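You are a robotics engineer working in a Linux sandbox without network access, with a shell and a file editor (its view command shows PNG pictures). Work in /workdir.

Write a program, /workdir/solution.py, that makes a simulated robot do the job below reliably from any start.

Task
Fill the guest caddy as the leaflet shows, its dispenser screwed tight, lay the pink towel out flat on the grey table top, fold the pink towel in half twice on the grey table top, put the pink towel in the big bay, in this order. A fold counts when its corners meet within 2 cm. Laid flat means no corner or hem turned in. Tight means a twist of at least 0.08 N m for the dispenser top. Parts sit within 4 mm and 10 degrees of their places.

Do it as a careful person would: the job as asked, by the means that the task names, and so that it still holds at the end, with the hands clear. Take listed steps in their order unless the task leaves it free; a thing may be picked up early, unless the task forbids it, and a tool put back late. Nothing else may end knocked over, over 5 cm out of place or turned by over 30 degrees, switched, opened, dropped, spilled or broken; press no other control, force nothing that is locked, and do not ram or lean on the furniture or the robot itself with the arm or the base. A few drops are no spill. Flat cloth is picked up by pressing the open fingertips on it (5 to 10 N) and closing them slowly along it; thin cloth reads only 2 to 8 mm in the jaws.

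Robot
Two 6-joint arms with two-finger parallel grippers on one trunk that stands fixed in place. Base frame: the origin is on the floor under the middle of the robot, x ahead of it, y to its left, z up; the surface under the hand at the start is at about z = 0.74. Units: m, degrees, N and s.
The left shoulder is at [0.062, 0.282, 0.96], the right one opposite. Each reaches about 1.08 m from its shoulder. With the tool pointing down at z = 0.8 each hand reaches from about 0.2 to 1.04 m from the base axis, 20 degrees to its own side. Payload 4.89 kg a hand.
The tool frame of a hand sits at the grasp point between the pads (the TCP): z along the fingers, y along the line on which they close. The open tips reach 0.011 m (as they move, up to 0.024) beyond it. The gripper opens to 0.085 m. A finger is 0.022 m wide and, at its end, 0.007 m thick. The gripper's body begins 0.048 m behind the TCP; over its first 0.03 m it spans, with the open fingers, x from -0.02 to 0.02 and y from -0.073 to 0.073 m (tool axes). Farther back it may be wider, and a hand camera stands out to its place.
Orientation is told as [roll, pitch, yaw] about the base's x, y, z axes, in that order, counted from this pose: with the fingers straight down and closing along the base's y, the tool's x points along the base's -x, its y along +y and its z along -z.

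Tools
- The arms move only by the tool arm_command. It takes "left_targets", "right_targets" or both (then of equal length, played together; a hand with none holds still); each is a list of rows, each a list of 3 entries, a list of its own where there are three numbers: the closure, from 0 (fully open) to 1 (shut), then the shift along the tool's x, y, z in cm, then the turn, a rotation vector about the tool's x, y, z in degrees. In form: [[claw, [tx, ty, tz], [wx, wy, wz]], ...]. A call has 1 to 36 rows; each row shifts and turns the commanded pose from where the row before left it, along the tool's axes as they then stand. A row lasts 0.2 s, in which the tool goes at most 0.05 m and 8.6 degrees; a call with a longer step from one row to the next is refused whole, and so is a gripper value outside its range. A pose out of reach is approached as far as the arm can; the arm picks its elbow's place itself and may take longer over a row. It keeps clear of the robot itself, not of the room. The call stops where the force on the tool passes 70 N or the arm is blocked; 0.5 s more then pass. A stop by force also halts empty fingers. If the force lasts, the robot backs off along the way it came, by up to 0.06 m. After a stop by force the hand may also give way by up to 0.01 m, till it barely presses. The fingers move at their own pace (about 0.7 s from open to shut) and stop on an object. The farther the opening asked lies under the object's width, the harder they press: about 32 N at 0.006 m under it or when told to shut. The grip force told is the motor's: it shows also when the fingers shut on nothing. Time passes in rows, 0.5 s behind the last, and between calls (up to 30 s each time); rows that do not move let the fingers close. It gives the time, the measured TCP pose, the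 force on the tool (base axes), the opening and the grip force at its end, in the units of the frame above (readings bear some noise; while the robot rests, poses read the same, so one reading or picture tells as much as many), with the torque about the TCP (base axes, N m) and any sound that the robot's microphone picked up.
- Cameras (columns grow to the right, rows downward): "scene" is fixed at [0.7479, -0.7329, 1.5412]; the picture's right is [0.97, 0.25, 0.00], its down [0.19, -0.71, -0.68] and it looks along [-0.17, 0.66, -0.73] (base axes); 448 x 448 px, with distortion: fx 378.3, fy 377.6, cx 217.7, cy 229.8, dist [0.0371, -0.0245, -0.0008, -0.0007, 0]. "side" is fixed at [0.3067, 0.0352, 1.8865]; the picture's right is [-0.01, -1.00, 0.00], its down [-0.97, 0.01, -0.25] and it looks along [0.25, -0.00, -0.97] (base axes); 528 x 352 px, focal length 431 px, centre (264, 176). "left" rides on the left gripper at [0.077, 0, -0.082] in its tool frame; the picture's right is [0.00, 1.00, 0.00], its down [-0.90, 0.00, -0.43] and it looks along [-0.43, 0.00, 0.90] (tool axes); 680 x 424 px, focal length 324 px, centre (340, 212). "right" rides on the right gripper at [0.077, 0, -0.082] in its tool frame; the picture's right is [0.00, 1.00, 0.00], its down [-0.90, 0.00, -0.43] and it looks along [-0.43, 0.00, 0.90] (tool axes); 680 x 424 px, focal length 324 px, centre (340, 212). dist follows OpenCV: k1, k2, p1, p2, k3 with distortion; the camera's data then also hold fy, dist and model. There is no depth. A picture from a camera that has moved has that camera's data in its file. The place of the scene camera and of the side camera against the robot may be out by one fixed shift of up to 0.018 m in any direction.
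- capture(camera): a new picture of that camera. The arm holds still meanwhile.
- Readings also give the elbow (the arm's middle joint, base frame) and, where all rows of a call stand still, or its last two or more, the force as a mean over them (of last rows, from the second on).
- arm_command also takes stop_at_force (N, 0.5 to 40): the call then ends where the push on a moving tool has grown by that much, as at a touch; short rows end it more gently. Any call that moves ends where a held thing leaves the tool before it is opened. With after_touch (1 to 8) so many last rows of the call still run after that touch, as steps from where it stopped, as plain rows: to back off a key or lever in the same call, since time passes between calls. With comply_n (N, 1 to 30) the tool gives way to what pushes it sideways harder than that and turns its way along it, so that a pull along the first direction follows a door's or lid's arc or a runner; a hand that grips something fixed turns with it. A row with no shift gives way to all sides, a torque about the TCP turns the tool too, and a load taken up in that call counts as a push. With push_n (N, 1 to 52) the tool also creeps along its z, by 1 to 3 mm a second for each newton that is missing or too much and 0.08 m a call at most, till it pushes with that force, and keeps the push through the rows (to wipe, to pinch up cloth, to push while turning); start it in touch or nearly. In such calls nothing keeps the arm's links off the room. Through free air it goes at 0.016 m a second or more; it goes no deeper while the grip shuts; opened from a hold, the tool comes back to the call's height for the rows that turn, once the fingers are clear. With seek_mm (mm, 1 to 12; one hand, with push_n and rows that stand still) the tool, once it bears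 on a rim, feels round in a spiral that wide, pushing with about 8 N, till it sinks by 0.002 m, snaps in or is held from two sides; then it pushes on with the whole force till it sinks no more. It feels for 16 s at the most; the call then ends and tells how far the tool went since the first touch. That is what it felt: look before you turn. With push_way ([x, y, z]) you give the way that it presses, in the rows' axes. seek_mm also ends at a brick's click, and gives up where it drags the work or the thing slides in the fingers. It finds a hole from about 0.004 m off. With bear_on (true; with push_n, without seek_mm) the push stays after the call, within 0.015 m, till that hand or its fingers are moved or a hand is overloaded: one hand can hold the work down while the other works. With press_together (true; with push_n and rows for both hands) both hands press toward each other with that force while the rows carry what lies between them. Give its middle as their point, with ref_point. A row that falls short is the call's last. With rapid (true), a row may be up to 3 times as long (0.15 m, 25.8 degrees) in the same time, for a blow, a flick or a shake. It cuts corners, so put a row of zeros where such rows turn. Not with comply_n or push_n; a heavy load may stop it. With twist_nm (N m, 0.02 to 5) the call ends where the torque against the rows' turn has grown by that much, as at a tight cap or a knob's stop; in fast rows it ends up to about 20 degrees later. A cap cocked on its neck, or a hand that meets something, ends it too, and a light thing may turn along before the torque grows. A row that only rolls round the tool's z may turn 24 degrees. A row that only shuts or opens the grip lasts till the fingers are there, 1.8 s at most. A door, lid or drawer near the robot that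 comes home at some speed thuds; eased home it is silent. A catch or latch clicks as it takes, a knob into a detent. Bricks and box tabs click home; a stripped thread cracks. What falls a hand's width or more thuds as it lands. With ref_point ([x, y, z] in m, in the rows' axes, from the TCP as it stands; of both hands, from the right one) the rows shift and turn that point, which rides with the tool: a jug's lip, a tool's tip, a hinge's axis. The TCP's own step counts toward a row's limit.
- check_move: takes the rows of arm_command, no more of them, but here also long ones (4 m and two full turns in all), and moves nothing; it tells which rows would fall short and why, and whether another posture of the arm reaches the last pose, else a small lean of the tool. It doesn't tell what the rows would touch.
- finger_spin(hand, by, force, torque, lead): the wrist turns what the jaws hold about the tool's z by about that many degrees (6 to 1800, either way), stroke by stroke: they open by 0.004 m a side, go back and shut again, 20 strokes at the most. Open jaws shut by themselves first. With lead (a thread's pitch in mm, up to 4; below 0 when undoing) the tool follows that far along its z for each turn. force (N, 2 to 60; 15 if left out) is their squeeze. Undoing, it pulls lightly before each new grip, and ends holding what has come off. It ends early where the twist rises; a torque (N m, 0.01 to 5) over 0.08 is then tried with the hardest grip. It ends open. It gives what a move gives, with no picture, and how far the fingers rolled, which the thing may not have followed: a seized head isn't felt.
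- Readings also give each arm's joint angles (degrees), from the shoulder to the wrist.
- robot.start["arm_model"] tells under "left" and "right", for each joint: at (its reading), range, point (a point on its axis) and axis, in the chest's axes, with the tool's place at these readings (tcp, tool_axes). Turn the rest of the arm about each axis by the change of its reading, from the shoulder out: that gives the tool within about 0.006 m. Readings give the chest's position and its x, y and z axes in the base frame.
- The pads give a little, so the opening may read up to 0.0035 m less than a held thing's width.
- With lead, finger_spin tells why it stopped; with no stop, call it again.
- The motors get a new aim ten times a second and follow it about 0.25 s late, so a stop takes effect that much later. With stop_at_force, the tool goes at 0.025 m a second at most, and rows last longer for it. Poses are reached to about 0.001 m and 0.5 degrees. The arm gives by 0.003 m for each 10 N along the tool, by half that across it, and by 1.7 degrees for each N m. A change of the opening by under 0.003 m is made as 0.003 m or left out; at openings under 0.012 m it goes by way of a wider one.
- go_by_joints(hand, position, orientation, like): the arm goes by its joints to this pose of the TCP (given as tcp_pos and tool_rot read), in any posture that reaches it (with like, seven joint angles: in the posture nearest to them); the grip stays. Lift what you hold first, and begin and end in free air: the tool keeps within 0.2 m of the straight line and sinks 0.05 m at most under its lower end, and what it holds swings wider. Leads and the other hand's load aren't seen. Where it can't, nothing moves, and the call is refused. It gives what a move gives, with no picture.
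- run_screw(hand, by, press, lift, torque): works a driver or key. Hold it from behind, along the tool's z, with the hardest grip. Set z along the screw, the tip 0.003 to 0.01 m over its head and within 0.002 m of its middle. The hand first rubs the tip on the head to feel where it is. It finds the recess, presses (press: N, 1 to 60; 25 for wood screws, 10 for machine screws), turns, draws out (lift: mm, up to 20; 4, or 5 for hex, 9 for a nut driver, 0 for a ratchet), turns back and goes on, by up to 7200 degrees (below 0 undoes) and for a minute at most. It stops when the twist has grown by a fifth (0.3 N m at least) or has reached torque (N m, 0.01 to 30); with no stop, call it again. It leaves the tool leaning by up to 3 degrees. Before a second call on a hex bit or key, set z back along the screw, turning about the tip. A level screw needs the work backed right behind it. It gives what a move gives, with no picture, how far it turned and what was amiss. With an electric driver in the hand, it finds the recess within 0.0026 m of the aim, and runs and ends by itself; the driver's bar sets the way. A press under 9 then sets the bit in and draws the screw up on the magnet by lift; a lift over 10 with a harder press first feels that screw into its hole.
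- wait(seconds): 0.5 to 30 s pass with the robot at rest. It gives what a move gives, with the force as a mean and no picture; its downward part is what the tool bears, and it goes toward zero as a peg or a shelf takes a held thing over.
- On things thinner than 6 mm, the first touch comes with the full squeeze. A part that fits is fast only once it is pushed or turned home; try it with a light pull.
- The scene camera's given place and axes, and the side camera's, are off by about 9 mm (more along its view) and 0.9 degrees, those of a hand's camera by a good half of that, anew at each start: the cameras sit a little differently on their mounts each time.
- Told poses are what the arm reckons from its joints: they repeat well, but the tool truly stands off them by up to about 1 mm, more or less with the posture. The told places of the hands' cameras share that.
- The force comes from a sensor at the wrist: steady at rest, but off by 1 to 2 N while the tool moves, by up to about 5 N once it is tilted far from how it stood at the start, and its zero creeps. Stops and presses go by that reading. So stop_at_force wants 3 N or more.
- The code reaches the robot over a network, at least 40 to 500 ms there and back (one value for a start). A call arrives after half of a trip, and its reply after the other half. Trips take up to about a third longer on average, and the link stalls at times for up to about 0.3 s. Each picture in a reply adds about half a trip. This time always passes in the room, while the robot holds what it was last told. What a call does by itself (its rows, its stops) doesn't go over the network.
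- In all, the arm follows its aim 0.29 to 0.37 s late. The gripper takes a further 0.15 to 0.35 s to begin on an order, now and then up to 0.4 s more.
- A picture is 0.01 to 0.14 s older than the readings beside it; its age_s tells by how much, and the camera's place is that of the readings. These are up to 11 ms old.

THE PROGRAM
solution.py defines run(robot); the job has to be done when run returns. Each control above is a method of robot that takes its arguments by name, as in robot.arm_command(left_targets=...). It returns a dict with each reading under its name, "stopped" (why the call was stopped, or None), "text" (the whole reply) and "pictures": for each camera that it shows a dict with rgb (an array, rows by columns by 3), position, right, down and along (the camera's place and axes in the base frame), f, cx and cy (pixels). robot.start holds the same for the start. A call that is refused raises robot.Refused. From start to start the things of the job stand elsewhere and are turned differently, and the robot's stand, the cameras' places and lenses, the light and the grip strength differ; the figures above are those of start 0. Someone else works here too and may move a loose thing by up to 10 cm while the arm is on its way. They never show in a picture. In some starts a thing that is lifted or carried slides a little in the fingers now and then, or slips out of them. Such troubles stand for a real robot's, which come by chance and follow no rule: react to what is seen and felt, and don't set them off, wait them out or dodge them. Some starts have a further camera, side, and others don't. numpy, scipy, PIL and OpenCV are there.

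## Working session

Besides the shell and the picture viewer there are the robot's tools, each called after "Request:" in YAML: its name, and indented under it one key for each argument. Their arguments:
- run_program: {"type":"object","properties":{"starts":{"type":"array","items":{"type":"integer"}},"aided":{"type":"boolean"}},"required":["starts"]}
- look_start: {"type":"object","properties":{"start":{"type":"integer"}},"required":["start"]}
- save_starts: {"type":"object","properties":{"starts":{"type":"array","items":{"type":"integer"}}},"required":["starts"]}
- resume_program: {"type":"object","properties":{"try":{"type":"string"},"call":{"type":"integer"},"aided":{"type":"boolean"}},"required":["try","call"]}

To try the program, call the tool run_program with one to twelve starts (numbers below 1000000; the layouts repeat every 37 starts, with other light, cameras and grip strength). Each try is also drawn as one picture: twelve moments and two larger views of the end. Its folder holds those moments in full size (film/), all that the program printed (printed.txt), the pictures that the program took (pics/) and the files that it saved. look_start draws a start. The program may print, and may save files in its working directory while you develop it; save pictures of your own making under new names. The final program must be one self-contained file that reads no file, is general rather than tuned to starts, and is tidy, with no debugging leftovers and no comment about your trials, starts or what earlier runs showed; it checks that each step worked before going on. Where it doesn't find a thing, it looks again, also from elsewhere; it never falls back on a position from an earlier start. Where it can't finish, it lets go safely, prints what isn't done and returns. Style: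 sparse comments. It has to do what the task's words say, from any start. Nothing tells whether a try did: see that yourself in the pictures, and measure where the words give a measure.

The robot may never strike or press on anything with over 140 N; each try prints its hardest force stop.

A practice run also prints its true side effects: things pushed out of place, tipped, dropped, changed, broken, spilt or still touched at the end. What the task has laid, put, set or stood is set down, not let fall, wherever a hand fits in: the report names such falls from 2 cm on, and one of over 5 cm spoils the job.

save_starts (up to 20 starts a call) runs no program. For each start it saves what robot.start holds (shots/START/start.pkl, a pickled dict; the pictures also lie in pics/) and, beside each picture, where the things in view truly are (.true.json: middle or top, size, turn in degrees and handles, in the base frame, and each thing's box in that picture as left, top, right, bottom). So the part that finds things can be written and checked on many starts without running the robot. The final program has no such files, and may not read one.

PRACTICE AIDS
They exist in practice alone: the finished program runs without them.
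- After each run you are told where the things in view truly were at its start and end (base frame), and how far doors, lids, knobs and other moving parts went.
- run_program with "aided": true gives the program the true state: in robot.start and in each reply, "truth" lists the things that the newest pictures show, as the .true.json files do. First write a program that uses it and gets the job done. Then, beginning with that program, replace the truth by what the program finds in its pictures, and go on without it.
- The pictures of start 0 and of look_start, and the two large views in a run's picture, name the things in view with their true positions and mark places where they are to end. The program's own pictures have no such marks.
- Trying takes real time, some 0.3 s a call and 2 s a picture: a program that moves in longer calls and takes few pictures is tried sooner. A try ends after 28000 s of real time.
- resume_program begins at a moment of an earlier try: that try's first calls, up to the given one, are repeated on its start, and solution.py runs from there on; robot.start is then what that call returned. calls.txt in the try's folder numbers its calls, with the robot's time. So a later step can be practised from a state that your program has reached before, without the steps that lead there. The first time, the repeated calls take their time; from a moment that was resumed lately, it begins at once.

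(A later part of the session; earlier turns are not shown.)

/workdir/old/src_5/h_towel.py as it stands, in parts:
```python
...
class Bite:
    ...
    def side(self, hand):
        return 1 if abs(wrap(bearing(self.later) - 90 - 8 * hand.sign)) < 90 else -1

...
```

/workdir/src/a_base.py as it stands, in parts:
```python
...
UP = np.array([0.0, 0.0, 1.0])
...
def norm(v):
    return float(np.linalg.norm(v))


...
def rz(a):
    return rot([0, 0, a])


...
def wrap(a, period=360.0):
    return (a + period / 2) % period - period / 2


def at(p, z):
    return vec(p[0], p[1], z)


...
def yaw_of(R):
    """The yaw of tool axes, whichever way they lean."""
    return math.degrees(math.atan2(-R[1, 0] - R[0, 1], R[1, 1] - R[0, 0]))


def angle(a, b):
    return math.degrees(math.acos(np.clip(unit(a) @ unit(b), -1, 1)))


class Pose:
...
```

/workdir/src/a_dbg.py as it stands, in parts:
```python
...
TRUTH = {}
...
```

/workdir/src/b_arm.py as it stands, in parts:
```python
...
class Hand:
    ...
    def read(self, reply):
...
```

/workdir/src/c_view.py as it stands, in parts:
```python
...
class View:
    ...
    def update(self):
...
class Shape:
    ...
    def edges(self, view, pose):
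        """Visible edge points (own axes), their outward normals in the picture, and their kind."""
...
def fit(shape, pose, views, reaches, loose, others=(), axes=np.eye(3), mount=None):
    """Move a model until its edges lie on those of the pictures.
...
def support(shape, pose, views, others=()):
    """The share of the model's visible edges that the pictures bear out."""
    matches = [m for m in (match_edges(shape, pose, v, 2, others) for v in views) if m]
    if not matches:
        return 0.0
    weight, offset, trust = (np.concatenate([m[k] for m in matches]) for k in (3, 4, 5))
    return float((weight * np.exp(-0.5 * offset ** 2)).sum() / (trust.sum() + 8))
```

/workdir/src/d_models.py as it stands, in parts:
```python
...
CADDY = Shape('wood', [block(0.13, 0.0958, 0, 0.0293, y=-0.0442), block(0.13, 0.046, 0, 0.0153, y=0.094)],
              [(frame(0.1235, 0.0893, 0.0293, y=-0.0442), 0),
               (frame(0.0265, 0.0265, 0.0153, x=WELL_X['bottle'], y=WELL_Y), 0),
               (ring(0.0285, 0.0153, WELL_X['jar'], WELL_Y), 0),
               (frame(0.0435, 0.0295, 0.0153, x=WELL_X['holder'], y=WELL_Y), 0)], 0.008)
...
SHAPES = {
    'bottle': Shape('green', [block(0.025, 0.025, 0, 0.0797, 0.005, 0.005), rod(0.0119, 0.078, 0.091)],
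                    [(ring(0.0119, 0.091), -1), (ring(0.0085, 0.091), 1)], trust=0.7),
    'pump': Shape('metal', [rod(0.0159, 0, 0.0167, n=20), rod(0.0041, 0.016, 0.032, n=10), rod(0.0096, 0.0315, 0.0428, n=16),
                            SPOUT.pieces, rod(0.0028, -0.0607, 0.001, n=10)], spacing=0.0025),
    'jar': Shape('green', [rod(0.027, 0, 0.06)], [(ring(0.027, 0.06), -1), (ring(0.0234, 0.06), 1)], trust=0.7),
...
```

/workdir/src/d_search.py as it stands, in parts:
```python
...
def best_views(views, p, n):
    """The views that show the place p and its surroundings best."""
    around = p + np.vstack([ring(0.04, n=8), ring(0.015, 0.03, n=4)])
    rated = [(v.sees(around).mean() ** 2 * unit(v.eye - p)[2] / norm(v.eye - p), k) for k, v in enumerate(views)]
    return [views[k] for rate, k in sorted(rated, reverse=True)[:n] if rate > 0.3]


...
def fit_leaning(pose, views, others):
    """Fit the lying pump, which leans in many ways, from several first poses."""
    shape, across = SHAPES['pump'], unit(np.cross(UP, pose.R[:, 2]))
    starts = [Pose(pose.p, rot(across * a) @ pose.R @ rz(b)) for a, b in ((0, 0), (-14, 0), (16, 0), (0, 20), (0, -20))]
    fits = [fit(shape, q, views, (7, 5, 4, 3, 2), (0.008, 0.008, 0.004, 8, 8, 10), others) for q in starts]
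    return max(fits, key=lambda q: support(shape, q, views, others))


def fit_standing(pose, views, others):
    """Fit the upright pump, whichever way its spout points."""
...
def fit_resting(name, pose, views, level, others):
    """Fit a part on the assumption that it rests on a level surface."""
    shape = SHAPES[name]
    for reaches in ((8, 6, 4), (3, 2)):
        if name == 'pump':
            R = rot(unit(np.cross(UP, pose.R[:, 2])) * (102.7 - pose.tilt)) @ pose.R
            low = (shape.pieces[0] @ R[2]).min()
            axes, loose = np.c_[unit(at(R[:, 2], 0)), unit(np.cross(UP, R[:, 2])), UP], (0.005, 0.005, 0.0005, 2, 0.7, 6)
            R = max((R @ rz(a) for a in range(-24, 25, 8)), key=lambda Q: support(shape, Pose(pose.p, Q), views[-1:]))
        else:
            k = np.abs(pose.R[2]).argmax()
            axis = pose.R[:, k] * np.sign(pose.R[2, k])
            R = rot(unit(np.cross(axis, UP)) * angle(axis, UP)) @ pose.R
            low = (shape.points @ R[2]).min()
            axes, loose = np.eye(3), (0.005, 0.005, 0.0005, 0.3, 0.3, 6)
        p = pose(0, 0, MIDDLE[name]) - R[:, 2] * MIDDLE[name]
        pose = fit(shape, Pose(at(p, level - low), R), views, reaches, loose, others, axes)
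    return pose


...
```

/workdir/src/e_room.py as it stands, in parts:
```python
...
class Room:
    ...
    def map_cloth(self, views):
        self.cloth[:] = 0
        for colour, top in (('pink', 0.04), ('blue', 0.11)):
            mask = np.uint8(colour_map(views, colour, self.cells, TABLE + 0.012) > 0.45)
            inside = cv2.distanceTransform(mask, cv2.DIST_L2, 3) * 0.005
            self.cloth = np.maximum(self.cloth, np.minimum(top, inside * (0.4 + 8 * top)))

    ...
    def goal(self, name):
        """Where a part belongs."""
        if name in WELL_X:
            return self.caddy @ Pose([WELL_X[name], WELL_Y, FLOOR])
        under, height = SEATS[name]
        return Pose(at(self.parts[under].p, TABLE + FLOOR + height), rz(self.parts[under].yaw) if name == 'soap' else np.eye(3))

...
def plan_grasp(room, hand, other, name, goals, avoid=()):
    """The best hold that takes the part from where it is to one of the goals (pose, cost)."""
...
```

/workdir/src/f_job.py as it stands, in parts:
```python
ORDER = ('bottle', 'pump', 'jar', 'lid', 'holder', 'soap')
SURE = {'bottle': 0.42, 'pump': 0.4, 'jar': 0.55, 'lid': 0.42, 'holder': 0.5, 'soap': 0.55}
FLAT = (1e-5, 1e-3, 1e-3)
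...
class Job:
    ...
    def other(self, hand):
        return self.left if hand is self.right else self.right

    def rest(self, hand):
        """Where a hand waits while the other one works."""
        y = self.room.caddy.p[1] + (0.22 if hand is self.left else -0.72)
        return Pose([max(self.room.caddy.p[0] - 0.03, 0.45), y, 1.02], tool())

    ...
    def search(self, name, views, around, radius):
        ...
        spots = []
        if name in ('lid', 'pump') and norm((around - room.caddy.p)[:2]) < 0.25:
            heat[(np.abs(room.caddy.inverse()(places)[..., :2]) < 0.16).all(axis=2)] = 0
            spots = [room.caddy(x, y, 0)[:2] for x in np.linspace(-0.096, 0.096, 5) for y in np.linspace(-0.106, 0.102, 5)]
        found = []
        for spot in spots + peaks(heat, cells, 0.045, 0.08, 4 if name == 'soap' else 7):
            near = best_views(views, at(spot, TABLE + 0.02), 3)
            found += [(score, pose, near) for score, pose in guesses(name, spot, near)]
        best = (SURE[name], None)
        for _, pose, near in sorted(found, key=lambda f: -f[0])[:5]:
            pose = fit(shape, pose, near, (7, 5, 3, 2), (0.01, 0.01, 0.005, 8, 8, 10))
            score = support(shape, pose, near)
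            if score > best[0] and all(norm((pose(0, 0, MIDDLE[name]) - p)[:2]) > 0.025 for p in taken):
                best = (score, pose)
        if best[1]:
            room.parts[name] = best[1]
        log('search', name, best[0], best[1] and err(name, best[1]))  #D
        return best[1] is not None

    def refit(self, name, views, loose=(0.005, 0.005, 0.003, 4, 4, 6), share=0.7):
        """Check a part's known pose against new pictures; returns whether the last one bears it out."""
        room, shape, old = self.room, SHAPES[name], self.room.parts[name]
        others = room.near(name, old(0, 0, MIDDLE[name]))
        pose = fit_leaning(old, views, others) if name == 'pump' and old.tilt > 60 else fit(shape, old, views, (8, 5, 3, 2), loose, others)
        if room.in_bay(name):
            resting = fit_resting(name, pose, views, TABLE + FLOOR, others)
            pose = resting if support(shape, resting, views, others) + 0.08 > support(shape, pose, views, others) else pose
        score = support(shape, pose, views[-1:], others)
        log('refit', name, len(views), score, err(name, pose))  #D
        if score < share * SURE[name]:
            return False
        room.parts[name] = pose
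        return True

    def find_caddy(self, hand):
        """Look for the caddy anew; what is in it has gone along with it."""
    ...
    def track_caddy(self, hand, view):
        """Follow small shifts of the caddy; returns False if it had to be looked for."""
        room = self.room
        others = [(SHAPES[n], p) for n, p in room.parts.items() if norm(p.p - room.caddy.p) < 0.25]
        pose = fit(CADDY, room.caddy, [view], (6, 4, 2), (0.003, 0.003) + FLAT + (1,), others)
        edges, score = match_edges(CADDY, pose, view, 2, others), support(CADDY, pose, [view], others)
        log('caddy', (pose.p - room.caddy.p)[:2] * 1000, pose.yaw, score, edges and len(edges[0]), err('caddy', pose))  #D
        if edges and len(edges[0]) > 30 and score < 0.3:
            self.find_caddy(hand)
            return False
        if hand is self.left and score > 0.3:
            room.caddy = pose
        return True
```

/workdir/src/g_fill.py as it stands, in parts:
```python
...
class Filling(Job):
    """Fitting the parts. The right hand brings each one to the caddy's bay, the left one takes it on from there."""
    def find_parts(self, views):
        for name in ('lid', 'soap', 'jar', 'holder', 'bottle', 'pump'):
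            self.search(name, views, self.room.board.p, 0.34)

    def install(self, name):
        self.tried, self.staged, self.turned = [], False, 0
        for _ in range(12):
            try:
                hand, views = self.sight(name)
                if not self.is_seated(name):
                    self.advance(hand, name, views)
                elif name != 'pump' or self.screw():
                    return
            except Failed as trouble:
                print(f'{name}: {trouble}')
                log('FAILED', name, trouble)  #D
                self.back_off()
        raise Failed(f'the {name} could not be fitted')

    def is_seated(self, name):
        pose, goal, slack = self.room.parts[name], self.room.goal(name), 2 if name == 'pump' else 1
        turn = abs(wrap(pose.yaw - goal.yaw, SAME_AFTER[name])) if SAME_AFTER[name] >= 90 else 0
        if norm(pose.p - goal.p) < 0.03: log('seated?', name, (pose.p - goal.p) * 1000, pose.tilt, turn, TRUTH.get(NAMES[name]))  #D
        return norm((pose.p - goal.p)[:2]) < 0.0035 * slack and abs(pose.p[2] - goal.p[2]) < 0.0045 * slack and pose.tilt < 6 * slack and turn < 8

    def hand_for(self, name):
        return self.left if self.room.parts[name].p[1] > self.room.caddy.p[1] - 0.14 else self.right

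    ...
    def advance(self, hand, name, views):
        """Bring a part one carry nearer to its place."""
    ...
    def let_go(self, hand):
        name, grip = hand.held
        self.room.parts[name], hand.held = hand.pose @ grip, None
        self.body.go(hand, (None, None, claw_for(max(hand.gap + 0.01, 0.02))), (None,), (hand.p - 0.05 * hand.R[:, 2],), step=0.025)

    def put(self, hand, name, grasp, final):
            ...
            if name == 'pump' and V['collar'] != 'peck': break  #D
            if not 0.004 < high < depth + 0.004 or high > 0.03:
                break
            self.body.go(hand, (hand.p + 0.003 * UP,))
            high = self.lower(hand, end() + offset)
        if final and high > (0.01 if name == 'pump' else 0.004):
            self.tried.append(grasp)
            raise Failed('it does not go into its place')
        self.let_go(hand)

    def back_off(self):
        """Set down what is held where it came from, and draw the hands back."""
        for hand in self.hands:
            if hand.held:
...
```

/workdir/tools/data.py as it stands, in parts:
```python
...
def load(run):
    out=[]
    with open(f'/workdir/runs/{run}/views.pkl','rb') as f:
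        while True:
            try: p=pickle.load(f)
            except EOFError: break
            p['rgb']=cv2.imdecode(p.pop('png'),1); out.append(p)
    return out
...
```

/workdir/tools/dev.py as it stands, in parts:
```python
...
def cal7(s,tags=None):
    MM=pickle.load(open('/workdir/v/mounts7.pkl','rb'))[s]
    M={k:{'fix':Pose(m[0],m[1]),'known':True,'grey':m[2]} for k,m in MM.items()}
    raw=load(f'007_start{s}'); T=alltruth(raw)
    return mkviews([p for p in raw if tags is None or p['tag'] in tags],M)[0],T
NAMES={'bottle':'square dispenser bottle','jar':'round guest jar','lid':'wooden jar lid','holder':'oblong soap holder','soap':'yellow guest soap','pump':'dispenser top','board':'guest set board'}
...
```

```bash
cd /workdir && python - <<'E'
p='src/f_job.py'; s=open(p).read()
s=s.replace('''        pose = fit_leaning(old, views, others) if name == 'pump' and old.tilt > 60 else fit(shape, old, views, (8, 5, 3, 2), loose, others)
''','''        if name == 'pump':
            pose = (fit_leaning if old.tilt > 60 else fit_standing)(old, views, others)
        else:
            pose = fit(shape, old, views, (8, 5, 3, 2), loose, others)
''')
s=s.replace('''        pose = fit(CADDY, room.caddy, [view], (6, 4, 2), (0.003, 0.003) + FLAT + (1,), others)
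''','''        loose = (0.003, 0.003) + FLAT + (1,) if hand is self.left else (0.004, 0.004, 0.003, 0.7, 0.7, 1)
        pose = fit(CADDY, room.caddy, [view], (8, 6, 4, 2), loose, others)
''')
s=s.replace('''len(edges[0]) > 30 and score < 0.3:''','''len(edges[0]) > 30 and score < 0.38:''').replace('''if hand is self.left and score > 0.3:''','''if hand is self.left and score > 0.38:''')
s=s.replace('''        best = (SURE[name], None)
        for _, pose, near in sorted(found, key=lambda f: -f[0])[:5]:
            pose = fit(shape, pose, near, (7, 5, 3, 2), (0.01, 0.01, 0.005, 8, 8, 10))
            score = support(shape, pose, near)
''','''        fits = [(fit(shape, pose, near, (7, 5, 3, 2), (0.01, 0.01, 0.005, 8, 8, 10)), near)
                for _, pose, near in sorted(found, key=lambda f: -f[0])[:5]]
        if name == 'pump' and spots:
            near = best_views(views, room.goal(name).p, 3)
            fits.append((fit_standing(room.goal(name), near, ()), near))
        best = (SURE[name], None)
        for pose, near in fits:
            score = support(shape, pose, near)
''')
open(p,'w').write(s)
p='src/g_fill.py'; s=open(p).read()
s=s.replace('''        self.let_go(hand)

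    def back_off''','''        self.let_go(hand)
        if final and name == 'pump':
            room.parts[name] = Pose(room.goal(name).p, rz(room.parts[name].yaw))

    def back_off''')
s=s.replace('''        self.tried, self.staged, self.turned = [], False, 0
        for _ in range(12):
            try:
                hand, views''','''        self.tried, self.staged, self.turned, doubts = [], False, 0, 0
        for _ in range(12):
            try:
                if doubts > 1:
                    doubts = 0
                    self.find_caddy(self.left)
                hand, views''')
s=s.replace('''                log('FAILED', name, trouble)  #D
''','''                log('FAILED', name, trouble)  #D
                doubts += 1
''')
open(p,'w').write(s)
E
cat > tools/t_plan.py <<'E'
exec(open('/workdir/tools/dev.py').read())
np.set_printoptions(suppress=True,precision=3,linewidth=170)
class Rob: pass
log=lambda *a: None
for s in map(int,sys.argv[1:]):
    r=Rob(); r.start=pickle.load(open(f'shots/{s}/start.pkl','rb')); J=Filling(r); room=J.room
    VV,T=cal7(s,['over','cal','sur']); VR=[v for v in VV if v.cam=='right' and v.tag!='cal']
    room.caddy=Pose(at(T['guest caddy']['centre'],.74)); t=T['guest set board']; room.board=Pose(at(t['centre'],.74),rz(wrap(t['yaw']+90,180)))
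    t=T['caddy leaflet']; room.leaflet=Pose(at(t['centre'],.74),rz(t['yaw']+90))@Pose([-.0965,0,0]); room.map_cloth(VR); t0=time.time()
    TRUTH.update(T)
    J.find_parts(VR)
    for n in room.parts: J.refit(n,best_views(VR,room.parts[n].p,3))
    print(s,'search %.1f'%(time.time()-t0),[(n,int(norm(room.parts[n]((SHAPES[n].low+SHAPES[n].high)/2)-T[NAMES[n]]['centre'])*1000),int(room.parts[n].tilt)) if n in room.parts else n for n in ORDER])
    class Done(Exception): pass
    out=[]
    def pick(hand,name,goals,views):
        t0=time.time(); g=plan_grasp(room,hand,J.rest(J.other(hand)).p,name,goals)
        if not g: out.append(f'{name} NONE'); raise Done
        a=room.parts[name]@g.hold; b=g.goal@g.hold
        out.append('%s%s %.1f y%d/%d l%d/%d w%d%s'%(name[0],hand.side[0].upper(),g.cost,yaw_of(a.R),yaw_of(b.R),angle(a.R[:,2],-UP),angle(b.R[:,2],-UP),g.width*1000,' %.1fs'%(time.time()-t0) if time.time()-t0>0.8 else '')); return g
    J.pick=pick; J.put=lambda h,n,g,f: room.parts.__setitem__(n,g.goal)
    for n in ORDER:
        try:
            for k in range(4):
                if J.is_seated(n): break
                J.advance(J.hand_for(n),n,[])
        except (Done,KeyError): room.parts[n]=room.goal(n)
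    print('   ',' | '.join(out))
E
(python tools/t_plan.py 0 1 2 4 12 13 > /tmp/a.txt 2>&1 &  python tools/t_plan.py 15 17 25 27 28 34 > /tmp/b.txt 2>&1; wait); cat /tmp/a.txt /tmp/b.txt
```

```text
0 search 8.3 [('bottle', 4, 2), ('pump', 2, 103), ('jar', 0, 1), ('lid', 0, 0), ('holder', 0, 2), ('soap', 3, 1)]
    bR 0.1 y-1/0 l1/1 w50 | bL 0.0 y0/0 l0/0 w50 | pR 5.9 y38/96 l0/26 w31 | pL 4.4 y90/14 l48/55 w31 | jR 0.1 y0/0 l0/0 w54 | jL 0.0 y0/0 l0/0 w54 | lR 0.1 y0/0 l0/0 w14 | lL 0.0 y0/0 l0/0 w14 | hR 0.2 y-23/0 l0/1 w55 | hL 0.5 y0/0 l0/0 w55 | sR 0.4 y54/0 l0/0 w42 | sL 1.0 y0/0 l0/0 w42
1 search 8.2 [('bottle', 0, 88), ('pump', 4, 101), ('jar', 1, 0), ('lid', 2, 1), ('holder', 2, 0), ('soap', 2, 4)]
    bR 3.4 y102/0 l38/50 w50 | bL 0.0 y0/0 l0/0 w50 | pR 4.1 y-18/92 l2/11 w31 | pL 4.4 y90/14 l48/55 w31 | jR 0.1 y0/0 l0/0 w54 | jL 0.0 y0/0 l0/0 w54 | lR 0.1 y0/0 l0/1 w14 | lL 0.0 y0/0 l0/0 w14 | hR 0.6 y52/0 l0/0 w55 | hL 0.5 y0/0 l0/0 w55 | sR 0.3 y-13/0 l4/1 w42 | sL 1.0 y0/0 l0/0 w42
2 search 8.0 [('bottle', 1, 0), ('pump', 4, 100), ('jar', 1, 0), ('lid', 0, 1), ('holder', 2, 5), ('soap', 2, 4)]
    bR 0.6 y-83/0 l0/0 w50 | bL 0.0 y0/0 l0/0 w50 | pR 5.0 y69/92 l1/11 w31 | pL 4.4 y90/14 l48/55 w31 | jR 0.0 y0/0 l0/0 w54 | jL 0.0 y0/0 l0/0 w54 | lR 0.1 y2/0 l1/0 w14 | lL 0.0 y0/0 l0/0 w14 | hR 0.9 y-83/0 l2/5 w55 | hL 0.5 y0/0 l0/0 w55 | sR 0.3 y7/0 l4/2 w42 | sL 1.0 y0/0 l0/0 w42
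4 search 6.5 [('bottle', 1, 9), ('pump', 2, 102), ('jar', 1, 0), ('lid', 1, 0), ('holder', 1, 1), ('soap', 1, 1)]
    bR 0.7 y-44/0 l6/6 w50 | bL 0.0 y0/0 l0/0 w50 | pR 4.5 y68/89 l12/11 w31 | pL 4.4 y90/14 l48/55 w31 | jR 0.0 y-1/0 l0/0 w54 | jL 0.0 y0/0 l0/0 w54 | lR 0.0 y0/0 l0/0 w14 | lL 0.0 y0/0 l0/0 w14 | hR 0.2 y25/0 l1/0 w55 | hL 0.5 y0/0 l0/0 w55 | sR 2.7 y18/90 l0/1 w70 | sL 1.0 y0/0 l0/0 w42
12 search 7.8 [('bottle', 4, 0), ('pump', 2, 121), ('jar', 1, 0), ('lid', 0, 0), ('holder', 1, 4), ('soap', 1, 8)]
    bR 0.1 y-9/0 l0/0 w50 | bL 0.0 y0/0 l0/0 w50 | pR 5.0 y-73/-90 l16/8 w31 | pL 4.5 y90/14 l48/55 w31 | jR 0.1 y0/0 l0/0 w54 | jL 0.0 y-14/-14 l0/0 w54 | lR 0.0 y0/0 l0/0 w14 | lL 0.0 y-14/-14 l0/0 w14 | hR 0.8 y-58/0 l12/8 w55 | hL 1.0 y0/0 l0/0 w55 | sR 0.5 y-25/0 l5/5 w42 | sL 1.4 y0/0 l0/0 w42
13 search 6.0 [('bottle', 2, 9), ('pump', 6, 97), ('jar', 1, 0), ('lid', 1, 1), ('holder', 1, 6), ('soap', 1, 1)]
    bR 0.6 y-78/0 l0/9 w50 | bL 0.0 y0/0 l0/0 w50 | pR 5.5 y16/-90 l13/6 w31 | pL 4.4 y90/14 l48/55 w31 | jR 0.1 y-1/0 l0/0 w54 | jL 0.0 y0/0 l0/0 w54 | lR 0.1 y0/0 l1/0 w14 | lL 0.0 y0/0 l0/0 w14 | hR 0.9 y-25/0 l13/9 w55 | hL 0.5 y0/0 l0/0 w55 | sR 0.3 y-27/0 l1/0 w42 | sL 1.0 y0/0 l0/0 w42
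15 search 9.6 [('bottle', 0, 90), ('pump', 0, 102), ('jar', 2, 0), ('lid', 0, 0), ('holder', 2, 7), ('soap', 1, 3)]
    bR 3.8 y51/90 l0/0 w50 | bL 2.9 y-90/0 l38/52 w50 | bL 0.0 y0/0 l0/0 w50 | pR 4.6 y26/92 l9/11 w31 | pL 4.4 y90/14 l48/55 w31 | jR 0.0 y0/0 l0/0 w54 | jL 0.0 y0/0 l0/0 w54 | lR 0.1 y0/0 l0/0 w14 | lL 0.0 y0/0 l0/0 w14 | hR 0.6 y-57/0 l2/6 w55 | hL 0.5 y0/0 l0/0 w55 | sR 0.4 y-53/0 l1/2 w42 | sL 1.0 y0/0 l0/0 w42
17 search 7.3 [('bottle', 2, 86), ('pump', 1, 81), ('jar', 1, 0), ('lid', 0, 0), ('holder', 2, 0), ('soap', 2, 0)]
    bR 2.4 y-4/0 l38/48 w50 | bL 0.0 y0/0 l0/0 w50 | pR 5.8 y24/-86 l25/12 w31 | pL 4.4 y90/14 l48/55 w31 | jR 0.1 y31/29 l0/0 w54 | jL 0.0 y0/0 l0/0 w54 | lR 0.1 y30/29 l0/0 w14 | lL 0.0 y0/0 l0/0 w14 | hR 0.2 y-13/0 l0/0 w55 | hL 0.5 y0/0 l0/0 w55 | sR 0.3 y38/0 l0/0 w42 | sL 1.0 y0/0 l0/0 w42
25 search 7.5 [('bottle', 1, 0), ('pump', 0, 114), ('jar', 1, 0), ('lid', 1, 2), ('holder', 1, 1), ('soap', 3, 1)]
    bR 0.1 y26/0 l0/0 w50 | bL 0.0 y0/0 l0/0 w50 | pR 4.3 y59/89 l1/11 w31 | pL 4.3 y90/14 l48/55 w31 | jR 0.1 y-1/0 l0/0 w54 | jL 0.0 y0/0 l0/0 w54 | lR 0.1 y0/0 l1/1 w14 | lL 0.0 y0/0 l0/0 w14 | hR 0.7 y-88/0 l0/1 w55 | hL 0.5 y0/0 l0/0 w55 | sR 0.2 y5/0 l1/1 w42 | sL 1.0 y0/0 l0/0 w42
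27 search 7.7 [('bottle', 2, 87), ('pump', 4, 103), ('jar', 1, 0), ('lid', 1, 0), ('holder', 0, 9), ('soap', 1, 3)]
    bR 2.9 y-82/0 l38/49 w50 | bL 0.0 y0/0 l0/0 w50 | pR 4.4 y-15/92 l8/11 w31 | pL 4.4 y90/14 l48/55 w31 | jR 0.1 y12/15 l0/0 w54 | jL 0.0 y0/0 l0/0 w54 | lR 0.1 y0/0 l0/0 w14 | lL 0.0 y0/0 l0/0 w14 | hR 1.0 y-59/0 l12/3 w55 | hL 0.5 y0/0 l0/0 w55 | sR 1.3 y81/0 l12/14 w42 | sL 1.0 y0/0 l0/0 w42
28 search 6.0 [('bottle', 1, 6), ('pump', 3, 102), ('jar', 0, 0), ('lid', 0, 0), ('holder', 1, 2), ('soap', 2, 1)]
    bR 0.6 y-43/0 l4/4 w50 | bL 0.0 y0/0 l0/0 w50 | pR 5.7 y16/-87 l16/11 w31 | pL 4.5 y90/14 l48/55 w31 | jR 0.1 y0/0 l0/0 w54 | jL 0.0 y-14/-14 l0/0 w54 | lR 0.0 y-2/0 l0/0 w14 | lL 0.0 y-14/-14 l0/0 w14 | hR 1.0 y-54/0 l12/13 w55 | hL 0.5 y0/0 l0/0 w55 | sR 1.1 y-23/0 l12/10 w42 | sL 1.0 y0/0 l0/0 w42
34 search 6.0 [('bottle', 1, 10), ('pump', 0, 102), ('jar', 1, 0), ('lid', 0, 0), ('holder', 1, 5), ('soap', 1, 4)]
    bR 0.5 y-65/0 l0/10 w50 | bL 0.0 y0/0 l0/0 w50 | pR 3.7 y51/89 l0/3 w31 | pL 4.4 y90/14 l48/55 w31 | jR 0.0 y0/0 l0/0 w54 | jL 0.0 y0/0 l0/0 w54 | lR 0.1 y0/0 l0/0 w14 | lL 0.0 y0/0 l0/0 w14 | hR 1.1 y62/0 l12/6 w55 | hL 0.5 y0/0 l0/0 w55 | sR 0.4 y-56/0 l0/4 w42 | sL 1.0 y0/0 l0/0 w42
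```

```bash
cd /workdir && cat tools/tq3.py; for r in 025 026 027; do echo == $r; python tools/tq3.py $r 17 54 91 128 165 202 16 53 90 33 70 107; done 2>&1 | cut -c1-200
```

```text
import sys; sys.path.insert(0,'/workdir/tools')
from tq import *
for s in sys.argv[2:]:
    L=open(f'/workdir/runs/{sys.argv[1]}_start{s}/log.txt').read()
    S=[a for a in stages(sys.argv[1],s) if 'after' in a]
    print(s.ljust(4),re.findall(r'/(t\d+/r\d+) \S+/(t\d+/r\d+)',L)[:3],'recess',re.findall(r'recess (\S+)',L),'thin',L.count('not in the jaws'))
    if not S: continue
    fl,nl,nr,fr=order(S[0]['before']); L1,L2,L3,L4=nl,nr,fr,fl
    a=S[0]; H,P,A=a['peek'][0],a['peek'][-1],a['after']
    print('     f1 hang %3d %3d laid %3d %3d rel (%d,%d) (%d,%d) bottom moved %d %d'%(H[fr,2]-H[fl,2],H[nr,2]-H[nl,2],(P[fl]-P[fr])[1],(P[nl]-P[nr])[1],*(A[fl]-A[fr])[:2],*(A[nl]-A[nr])[:2],(A-P)[fr,1],(A-P)[nr,1]))
    for a in S[1:]:
        H,A=a['peek'][0],a['after']
        if A[L2,1]>S[0]['after'][L2,1]+60: A=A[:,[1,0,2]]*(-1,1,1)
        D=np.linalg.norm((A[:,None]-A[None])[...,:2],axis=2)
        print('       gaps',str(a['carry'][0:2]).ljust(13),'hang',' '.join('%3d'%(H[L2,2]-H[i,2]) for i in (L1,L3,L4)),' res',' '.join('(%3d,%3d)'%tuple((A[i]-A[L2])[:2]) for i in (L1,L3,L4)),'sum %3d'%(A[L2,0]+A[L3,0]-A[L1,0]-A[L4,0]),'adj %2d max %d'%(max(D[L1,L2],D[L2,L3],D[L3,L4],D[L4,L1]),D.max()))
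== 025
17   [('t0/r0', 't0/r0'), ('t0/r45', 't0/r45'), ('t22/r0', 't22/r0')] recess [] thin 0
     f1 hang   1   0 laid  11  11 rel (-3,11) (-5,11) bottom moved -6 -4
       gaps [9.2, 8.4]    hang -11   0 -14  res (-22, 12) (  1,  2) (-14, 11) sum  37 adj 25 max 25
       gaps [12.0, 10.1]  hang -13  -3 -27  res (-18, 15) (  3, -4) ( -9,  4) sum  30 adj 23 max 28
54   [('t0/r24', 't0/r40'), ('t0/r55', 't0/r33'), ('t22/r0', 't22/r0')] recess [] thin 0
     f1 hang   0   0 laid  10   7 rel (-4,11) (-5,8) bottom moved 0 0
       gaps [7.7, 7.9]    hang  -9   3 -17  res (-22, 13) (  3,  2) (-17, 14) sum  42 adj 25 max 27
       gaps [9.1, 10.3]   hang  10   0 -28  res (  0,  2) (  4, -1) (-12,  9) sum  16 adj 18 max 18
91   [('t0/r0', 't0/r0'), ('t0/r45', 't0/r45'), ('t22/r0', 't22/r0')] recess [] thin 0
     f1 hang   0   1 laid   8   9 rel (2,8) (-2,8) bottom moved -7 -4
       gaps [8.3, 8.3]    hang  -7   4  -7  res (-25, 10) (  7,  0) (  4,  7) sum  28 adj 29 max 33
       gaps [8.9, 9.9]    hang  -8  -1 -15  res (-19, 10) (  3, -3) (  1,  2) sum  21 adj 21 max 25
128  [('t0/r40', 't0/r40'), ('t0/r45', 't0/r45')] recess [] thin 0
     f1 hang   1   1 laid  11   9 rel (-5,12) (-8,9) bottom moved 0 0
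165  [('t0/r0', 't0/r0'), ('t0/r55', 't0/r33'), ('t22/r0', 't22/r0')] recess [] thin 0
     f1 hang  -4  -3 laid   4  12 rel (-3,5) (-3,3) bottom moved -5 -11
       gaps [7.6, 8.1]    hang -12   3 -13  res (-25,  6) (  5,  2) ( -7,  5) sum  37 adj 25 max 30
       gaps [13.2, 8.7]   hang  -5  -4 -28  res (-13,  1) (  1,  3) ( -9,  2) sum  23 adj 13 max 14
202  [('t0/r24', 't0/r40'), ('t0/r45', 't0/r45'), ('t22/r0', 't22/r0')] recess [] thin 0
     f1 hang   2   1 laid  13   8 rel (-5,14) (-8,7) bottom moved 0 1
       gaps [7.6, 8.4]    hang -12   2 -18  res (-22, 11) (  6,  4) ( -3, 12) sum  31 adj 24 max 28
       gaps [10.0, 12.0]  hang  -1  -1 -23  res ( -5, 15) (  3,  3) ( -9,  9) sum  17 adj 15 max 15
16   [('t0/r0', 't0/r0'), ('t0/r45', 't0/r45'), ('t22/r0', 't22/r0')] recess [] thin 0
     f1 hang   0   0 laid  15  10 rel (-3,16) (-4,10) bottom moved -6 -5
       gaps [9.1, 8.4]    hang -10   1 -21  res (-19, 11) (  1,  2) (-16, 17) sum  36 adj 22 max 23
       gaps [9.5, 12.5]   hang  14  -3 -26  res (  3,  5) (  4, -4) ( -8,  6) sum   9 adj 15 max 15
53   [] recess [] thin 0
90   [('t0/r0', 't0/r0'), ('t0/r45', 't0/r45'), ('t22/r0', 't22/r0')] recess [] thin 0
     f1 hang  -2   4 laid   8   9 rel (-3,8) (-5,9) bottom moved -2 -4
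       gaps [8.8, 8.5]    hang  -8   4  -6  res (-26, 11) (  6,  2) (  2,  5) sum  30 adj 28 max 33
       gaps [9.9, 10.5]   hang  -5   2 -18  res (-14, 11) (  6,  2) ( -5,  5) sum  25 adj 17 max 21
33   [('t0/r40', 't0/r40'), ('t0/r45', 't0/r45'), ('t22/r0', 't22/r0')] recess [] thin 0
     f1 hang  -1   0 laid  10   8 rel (-3,11) (-2,7) bottom moved 0 1
       gaps [9.1, 7.9]    hang -11   1  -9  res (-28,  9) (  4, -2) (-13,  8) sum  45 adj 29 max 33
       gaps [9.6, 10.8]   hang  -6 -12 -31  res ( -9,  3) (  0, -1) (-11,  9) sum  20 adj 14 max 14
70   [('t0/r0', 't0/r0'), ('t0/r55', 't0/r33'), ('t22/r0', 't22/r0')] recess [] thin 0
     f1 hang  -1  -1 laid  13   7 rel (1,13) (0,7) bottom moved -5 -8
       gaps [7.6, 9.2]    hang -14   0 -12  res (-35, 13) (  8, -4) ( -1,  7) sum  44 adj 37 max 46
       gaps [12.0, 11.2]  hang  -8  -1 -25  res (-19, 12) (  4, -2) (-10,  6) sum  33 adj 22 max 26
107  [('t0/r40', 't0/r40'), ('t0/r45', 't0/r45'), ('t22/r0', 't22/r0')] recess [] thin 0
     f1 hang  -1   0 laid   5  15 rel (1,5) (3,15) bottom moved 0 0
       gaps [7.4, 7.4]    hang -12  -3 -14  res (-29, 16) (  4,  4) (  2, 12) sum  31 adj 33 max 35
       gaps [9.0, 9.7]    hang -10  -2 -25  res (-20, 13) (  4, -1) (-10,  7) sum  34 adj 23 max 27
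== 026
17   [] recess [] thin 0
     f1 hang  -1   1 laid   9  15 rel (1,10) (0,14) bottom moved -23 -22
       gaps [9.7, 8.0]    hang -12   3  -7  res (-32, 17) (  5,  3) ( -3, 11) sum  40 adj 36 max 39
       gaps [10.7, 11.1]  hang  -5  -3 -14  res (-12, 18) (  2,  6) ( -3, 13) sum  17 adj 21 max 21
       gaps [9.7, 10.7]   hang  -6 -17 -36  res (-13, 19) ( -8, 12) (-21, 25) sum  26 adj 23 max 32
       gaps [9.2, 10.7]   hang  -2 -18 -38  res ( -7, 19) (-10, 13) (-24, 21) sum  21 adj 20 max 31
54   [] recess [] thin 0
     f1 hang   0   3 laid  14  10 rel (-5,14) (-7,9) bottom moved -23 -22
       gaps [4.3, 7.9]    hang -30   0 -27  res ( 18, 74) ( 95,-29) ( 40, 61) sum  37 adj 105 max 128
       gaps [6.5, 10.1]   hang -70   3 -70  res (-31,113) ( 67,-31) ( -7,104) sum 105 adj 153 max 174
       gaps [9.1, 11.3]   hang -59   8 -71  res (-53,128) ( 32,-16) (-47,126) sum 132 adj 162 max 167
       gaps [7.7, 7.7]    hang -95   0 -105  res (-90,143) (  3,-43) (-95,132) sum 188 adj 200 max 207
91   [] recess [] thin 0
128  [] recess [] thin 0
     f1 hang   0   1 laid  16  10 rel (-4,15) (-7,10) bottom moved -22 -23
       gaps [6.0, 8.7]    hang -24   2 -27  res (-35, 24) (  8,  1) (-16, 22) sum  59 adj 42 max 48
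       gaps [13.6, 12.4]  hang -16  -1 -31  res (-23, 18) (  2,  3) (-20, 20) sum  45 adj 29 max 29
       gaps [12.4, 10.8]  hang -22   1 -21  res (-29, 20) (  7, -5) ( -9,  7) sum  45 adj 35 max 43
       gaps [9.7, 12.0]   hang  10  -5 -27  res (  0,  6) (  3,-11) (-12, -1) sum  15 adj 18 max 18
165  [] recess [] thin 0
     f1 hang   0  -2 laid  18  12 rel (3,18) (0,12) bottom moved -23 -23
       gaps [8.7, 6.7]    hang  -8  -4 -14  res (-20, 15) (  4,  0) ( -3, 12) sum  27 adj 25 max 28
       gaps [8.4, 9.2]    hang  -4  -6 -27  res (-12, 13) (  9, -3) ( -6, 16) sum  27 adj 24 max 26
       gaps [11.2, 10.9]  hang  -4  -3 -21  res (-12, 18) (  3,  0) (-11, 21) sum  26 adj 25 max 25
       gaps [8.7, 13.2]   hang  12  -9 -26  res (  3,  8) (  0,  6) ( -9, 22) sum   6 adj 18 max 23
202  [] recess [] thin 0
     f1 hang   2   1 laid  17  11 rel (-5,16) (-8,12) bottom moved -6 -6
       gaps [6.4, 8.0]    hang -24   2 -23  res ( 15, 79) (103,-20) ( 31, 66) sum  57 adj 112 max 132
       gaps [6.4, 13.2]   hang -57   7 -63  res (  9,112) ( 84, -1) ( 15,105) sum  60 adj 126 max 135
       gaps [6.8, 6.0]    hang -75  -1 -87  res (-35,156) ( 50,-26) (-30,155) sum 115 adj 197 max 200
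       gaps [7.6, 10.4]   hang -57   7 -54  res (-98,198) (  5, -9) (-48,196) sum 151 adj 220 max 231
16   [] recess [] thin 0
     f1 hang   2   0 laid  13   7 rel (-3,12) (-5,7) bottom moved -22 -19
       gaps [8.7, 8.4]    hang  -9   3 -16  res (-25, 10) (  5,  2) (-15, 15) sum  45 adj 26 max 31
       gaps [9.1, 10.6]   hang   1  -5 -27  res ( -8,  7) (  2,  5) (-13, 17) sum  23 adj 19 max 21
       gaps [13.3, 12.9]  hang  -6   0 -21  res (-15, 16) (  5,  3) (-10, 15) sum  30 adj 21 max 23
       gaps [9.1, 9.9]    hang   9  -3 -24  res ( -3,  4) (  2, -2) (-10,  8) sum  15 adj 15 max 15
53   [] recess [] thin 0
     f1 hang   0  -2 laid  14   9 rel (1,12) (-3,9) bottom moved -22 -23
       gaps [9.4, 8.6]    hang -10  -3 -21  res (-25, 13) (  2, -2) (-16, 11) sum  43 adj 28 max 30
       gaps [9.7, 10.1]   hang  -8  -2 -26  res (-21, 12) (  4, -5) (-12,  8) sum  37 adj 24 max 30
       gaps [10.1, 12.1]  hang -16  -4 -25  res (-20, 13) (  2, -4) (-14,  6) sum  36 adj 23 max 27
       gaps [9.0, 8.6]    hang   8  -7 -30  res (  0,  5) (  5, -6) (-10,  3) sum  15 adj 17 max 17
90   [] recess [] thin 0
     f1 hang   0   1 laid  15   5 rel (-5,15) (-8,6) bottom moved -6 -5
       gaps [9.2, 8.5]    hang  -7   1 -17  res (-19,  8) (  3, -1) ( -8,  8) sum  30 adj 20 max 23
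       gaps [15.6, 9.9]   hang -13  -4 -22  res (-24, 15) (  4,  0) ( -9, 10) sum  37 adj 28 max 31
       gaps [9.2, 9.9]    hang   3  -1 -22  res ( -2,  4) (  5, -5) (-10,  6) sum  17 adj 18 max 18
       gaps [9.2, 8.8]    hang  10  -5 -29  res ( -1,  3) (  4,-12) (-10, -4) sum  15 adj 16 max 16
33   [] recess [] thin 0
     f1 hang  -2  -2 laid   9   9 rel (1,8) (1,9) bottom moved -26 1
       gaps [4.8, 7.7]    hang -27  -2 -33  res ( 59,122) (133, 52) ( 62,119) sum  12 adj 142 max 142
70   [] recess [] thin 0
     f1 hang   1   1 laid  11   8 rel (-5,10) (-8,7) bottom moved -22 -22
       gaps [10.0, 8.8]   hang  -6   5 -10  res (-20, 12) (  5,  2) ( -9, 11) sum  34 adj 23 max 26
       gaps [12.8, 11.2]  hang   8   0 -23  res ( -4,  4) (  5,  0) (-11,  9) sum  20 adj 18 max 18
       gaps [17.2, 12.8]  hang  22  -2 -24  res ( 12, -3) (  3,  2) (-14, 14) sum   5 adj 31 max 31
       gaps [12.4, 14.9]  hang  41  -8 -34  res ( 32,-12) (  1,  2) (-13, 11) sum -18 adj 50 max 50
107  [] recess [] thin 0
     f1 hang  -1  -1 laid   7   9 rel (0,7) (0,8) bottom moved -9 -5
       gaps [9.4, 8.2]    hang  -9   2 -14  res (-23,  7) (  6,  1) ( -6,  8) sum  35 adj 24 max 29
       gaps [9.7, 10.5]   hang -11  -2 -22  res (-19, 11) (  3, -3) (-12,  4) sum  34 adj 21 max 26
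       gaps [9.4, 8.6]    hang   7  -3 -25  res ( -9,  2) (  7,-10) (-10, -2) sum  26 adj 18 max 20
       gaps [10.5, 11.3]  hang  18  -5 -27  res ( 16,  3) (  5, -9) (-10, -5) sum  -1 adj 27 max 27
== 027
17   [('t0/r60', 't0/r60'), ('t0/r68', 't0/r68'), ('t22/r0', 't22/r0')] recess ['0.022', '0.032'] thin 0
     f1 hang  -8  -5 laid   4   7 rel (2,5) (1,6) bottom moved -8 -4
       gaps [8.0, 8.8]    hang  -1  -5 -27  res (-16,  7) (  3, -4) (-11,  8) sum  30 adj 18 max 21
       gaps [13.2, 12.0]  hang -14  -1 -22  res (-26, 12) (  3, -4) (-13,  7) sum  42 adj 28 max 33
       gaps [17.2, 12.8]  hang -18  -3 -26  res (-24, 16) (  2, -8) (-11,  1) sum  37 adj 28 max 35
54   [('t0/r60', 't0/r60'), ('t0/r68', 't0/r68'), ('t0/r68', 't0/r68')] recess ['0.007'] thin 2
     f1 hang -13  -3 laid  -5   5 rel (4,-5) (3,5) bottom moved 0 0
       gaps [8.9, 7.9]    hang  18  -7 -63  res (  6, -6) (  2,-10) (-48,  6) sum  44 adj 55 max 55
       gaps [16.8, 10.1]  hang  12  -5 -64  res (  4,  0) (  3,-18) (-53,  5) sum  52 adj 60 max 60
91   [] recess [] thin 0
128  [('t0/r45', 't0/r45'), ('t0/r68', 't0/r68'), ('t22/r0', 't22/r0')] recess ['0.018', '0.011'] thin 0
     f1 hang  -2   0 laid  11   6 rel (-4,11) (-7,7) bottom moved 0 0
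       gaps [9.7, 9.7]    hang   0  -3 -46  res ( -8,  9) (  6, -5) (-34, 13) sum  48 adj 43 max 43
       gaps [13.6, 10.8]  hang   1   0 -30  res ( -5,  7) (  3,-13) (-22,  1) sum  30 adj 28 max 28
       gaps [10.8, 12.0]  hang  35  -4 -37  res ( 32, -8) (  5,-24) (-18,-14) sum  -9 adj 50 max 50
165  [('t0/r60', 't0/r60'), ('t0/r60', 't0/r60'), ('t22/r0', 't22/r0')] recess ['0.023', '0.015'] thin 0
     f1 hang  -8  -3 laid   8   7 rel (1,8) (1,7) bottom moved -6 -5
       gaps [8.7, 8.1]    hang   0   0 -22  res (-16,  8) (  6, -4) ( -7,  8) sum  29 adj 17 max 25
       gaps [12.0, 11.5]  hang   8  -3 -22  res ( -6, 10) (  1, -4) (-12, 11) sum  19 adj 19 max 19
       gaps [13.7, 12.0]  hang   7  -4 -26  res ( -4,  5) (  1, -4) (-12,  4) sum  17 adj 15 max 15
202  [('t0/r60', 't0/r60'), ('t0/r60', 't0/r60')] recess [] thin 1
     f1 hang -13  -1 laid   4   7 rel (2,4) (0,7) bottom moved 0 0
16   [('t0/r60', 't0/r60'), ('t0/r68', 't0/r68'), ('t22/r0', 't22/r0')] recess ['0.020', '0.014'] thin 0
     f1 hang  -1  -3 laid   8   5 rel (-3,8) (-4,4) bottom moved -1 -10
       gaps [9.1, 8.0]    hang   1  -2 -27  res (-11,  4) (  5, -5) (-14,  6) sum  30 adj 21 max 21
       gaps [12.2, 13.3]  hang   4  -4 -26  res ( -7,  2) (  3, -2) (-16,  6) sum  26 adj 20 max 20
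       gaps [9.5, 14.8]   hang  17 -13 -38  res ( 22,-14) ( -2,  2) (-20,  8) sum  -4 adj 47 max 47
53   [('t0/r60', 't0/r60'), ('t0/r68', 't0/r68')] recess [] thin 0
     f1 hang  -5  -4 laid   6   3 rel (2,7) (0,3) bottom moved 0 0
       gaps [7.4, 8.2]    hang -21 -41 -65  res (-31, 17) (-36, 13) (-52, 15) sum  47 adj 38 max 54
90   [('t0/r45', 't0/r45'), ('t0/r68', 't0/r68'), ('t22/r0', 't22/r0')] recess ['0.022', '0.008'] thin 0
     f1 hang  -2  -4 laid  12   6 rel (-3,11) (-5,6) bottom moved -6 -10
       gaps [8.8, 9.2]    hang   0  -3 -26  res (-12,  6) (  5, -7) (-12,  5) sum  29 adj 20 max 21
       gaps [10.5, 9.5]   hang  14   1 -22  res ( -1, -1) (  5,-10) (-12,  0) sum  18 adj 19 max 19
       gaps [15.3, 11.9]  hang   6  -1 -22  res ( -1,  6) (  8,-11) ( -6, -7) sum  15 adj 14 max 19
33   [('t0/r45', 't0/r45'), ('t0/r68', 't0/r68'), ('t22/r0', 't22/r0')] recess ['0.019', '0.022'] thin 0
     f1 hang  -2 -10 laid  11   3 rel (-7,11) (-9,3) bottom moved 0 0
       gaps [8.9, 7.9]    hang   0  -5 -31  res (-10,  5) (  6, -6) (-18,  7) sum  34 adj 27 max 27
       gaps [11.3, 9.1]   hang  28  -4 -30  res ( 20,-12) (  2, -6) (-18,  4) sum   0 adj 41 max 41
       gaps [13.2, 14.9]  hang  42  -6 -36  res ( 38,-27) (  2, -5) (-18,  4) sum -18 adj 64 max 64
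70   [('t0/r60', 't0/r60'), ('t0/r60', 't0/r60'), ('t22/r0', 't22/r0')] recess ['0.021', '0.008'] thin 0
     f1 hang  -6  -3 laid   6   5 rel (-3,6) (-6,5) bottom moved -6 -7
       gaps [8.4, 9.2]    hang  -4  -7 -40  res (-13,  8) (  4,  1) (-25, 13) sum  42 adj 31 max 31
       gaps [12.8, 14.4]  hang   9  -5 -37  res (  0,  2) ( -7,  5) (-29, 16) sum  22 adj 32 max 33
       gaps [11.2, 17.2]  hang  10 -21 -61  res (  8, -7) (-18,  9) (-43, 18) sum  17 adj 56 max 56
107  [('t0/r60', 't0/r60'), ('t0/r60', 't0/r60'), ('t22/r0', 't22/r0')] recess ['0.018', '0.004'] thin 0
     f1 hang  -4  -2 laid   5   8 rel (2,6) (-1,8) bottom moved 0 0
       gaps [8.2, 9.0]    hang  -1 -31 -45  res (-13, 10) (-23, 13) (-27, 14) sum  17 adj 26 max 30
       gaps [13.3, 9.0]   hang  20 -30 -36  res ( 12, -2) (-23, 13) (-22, 13) sum -13 adj 37 max 38
       gaps [11.3, 14.8]  hang  39 -31 -36  res ( 36,-14) (-26, 16) (-26, 15) sum -36 adj 68 max 68
```

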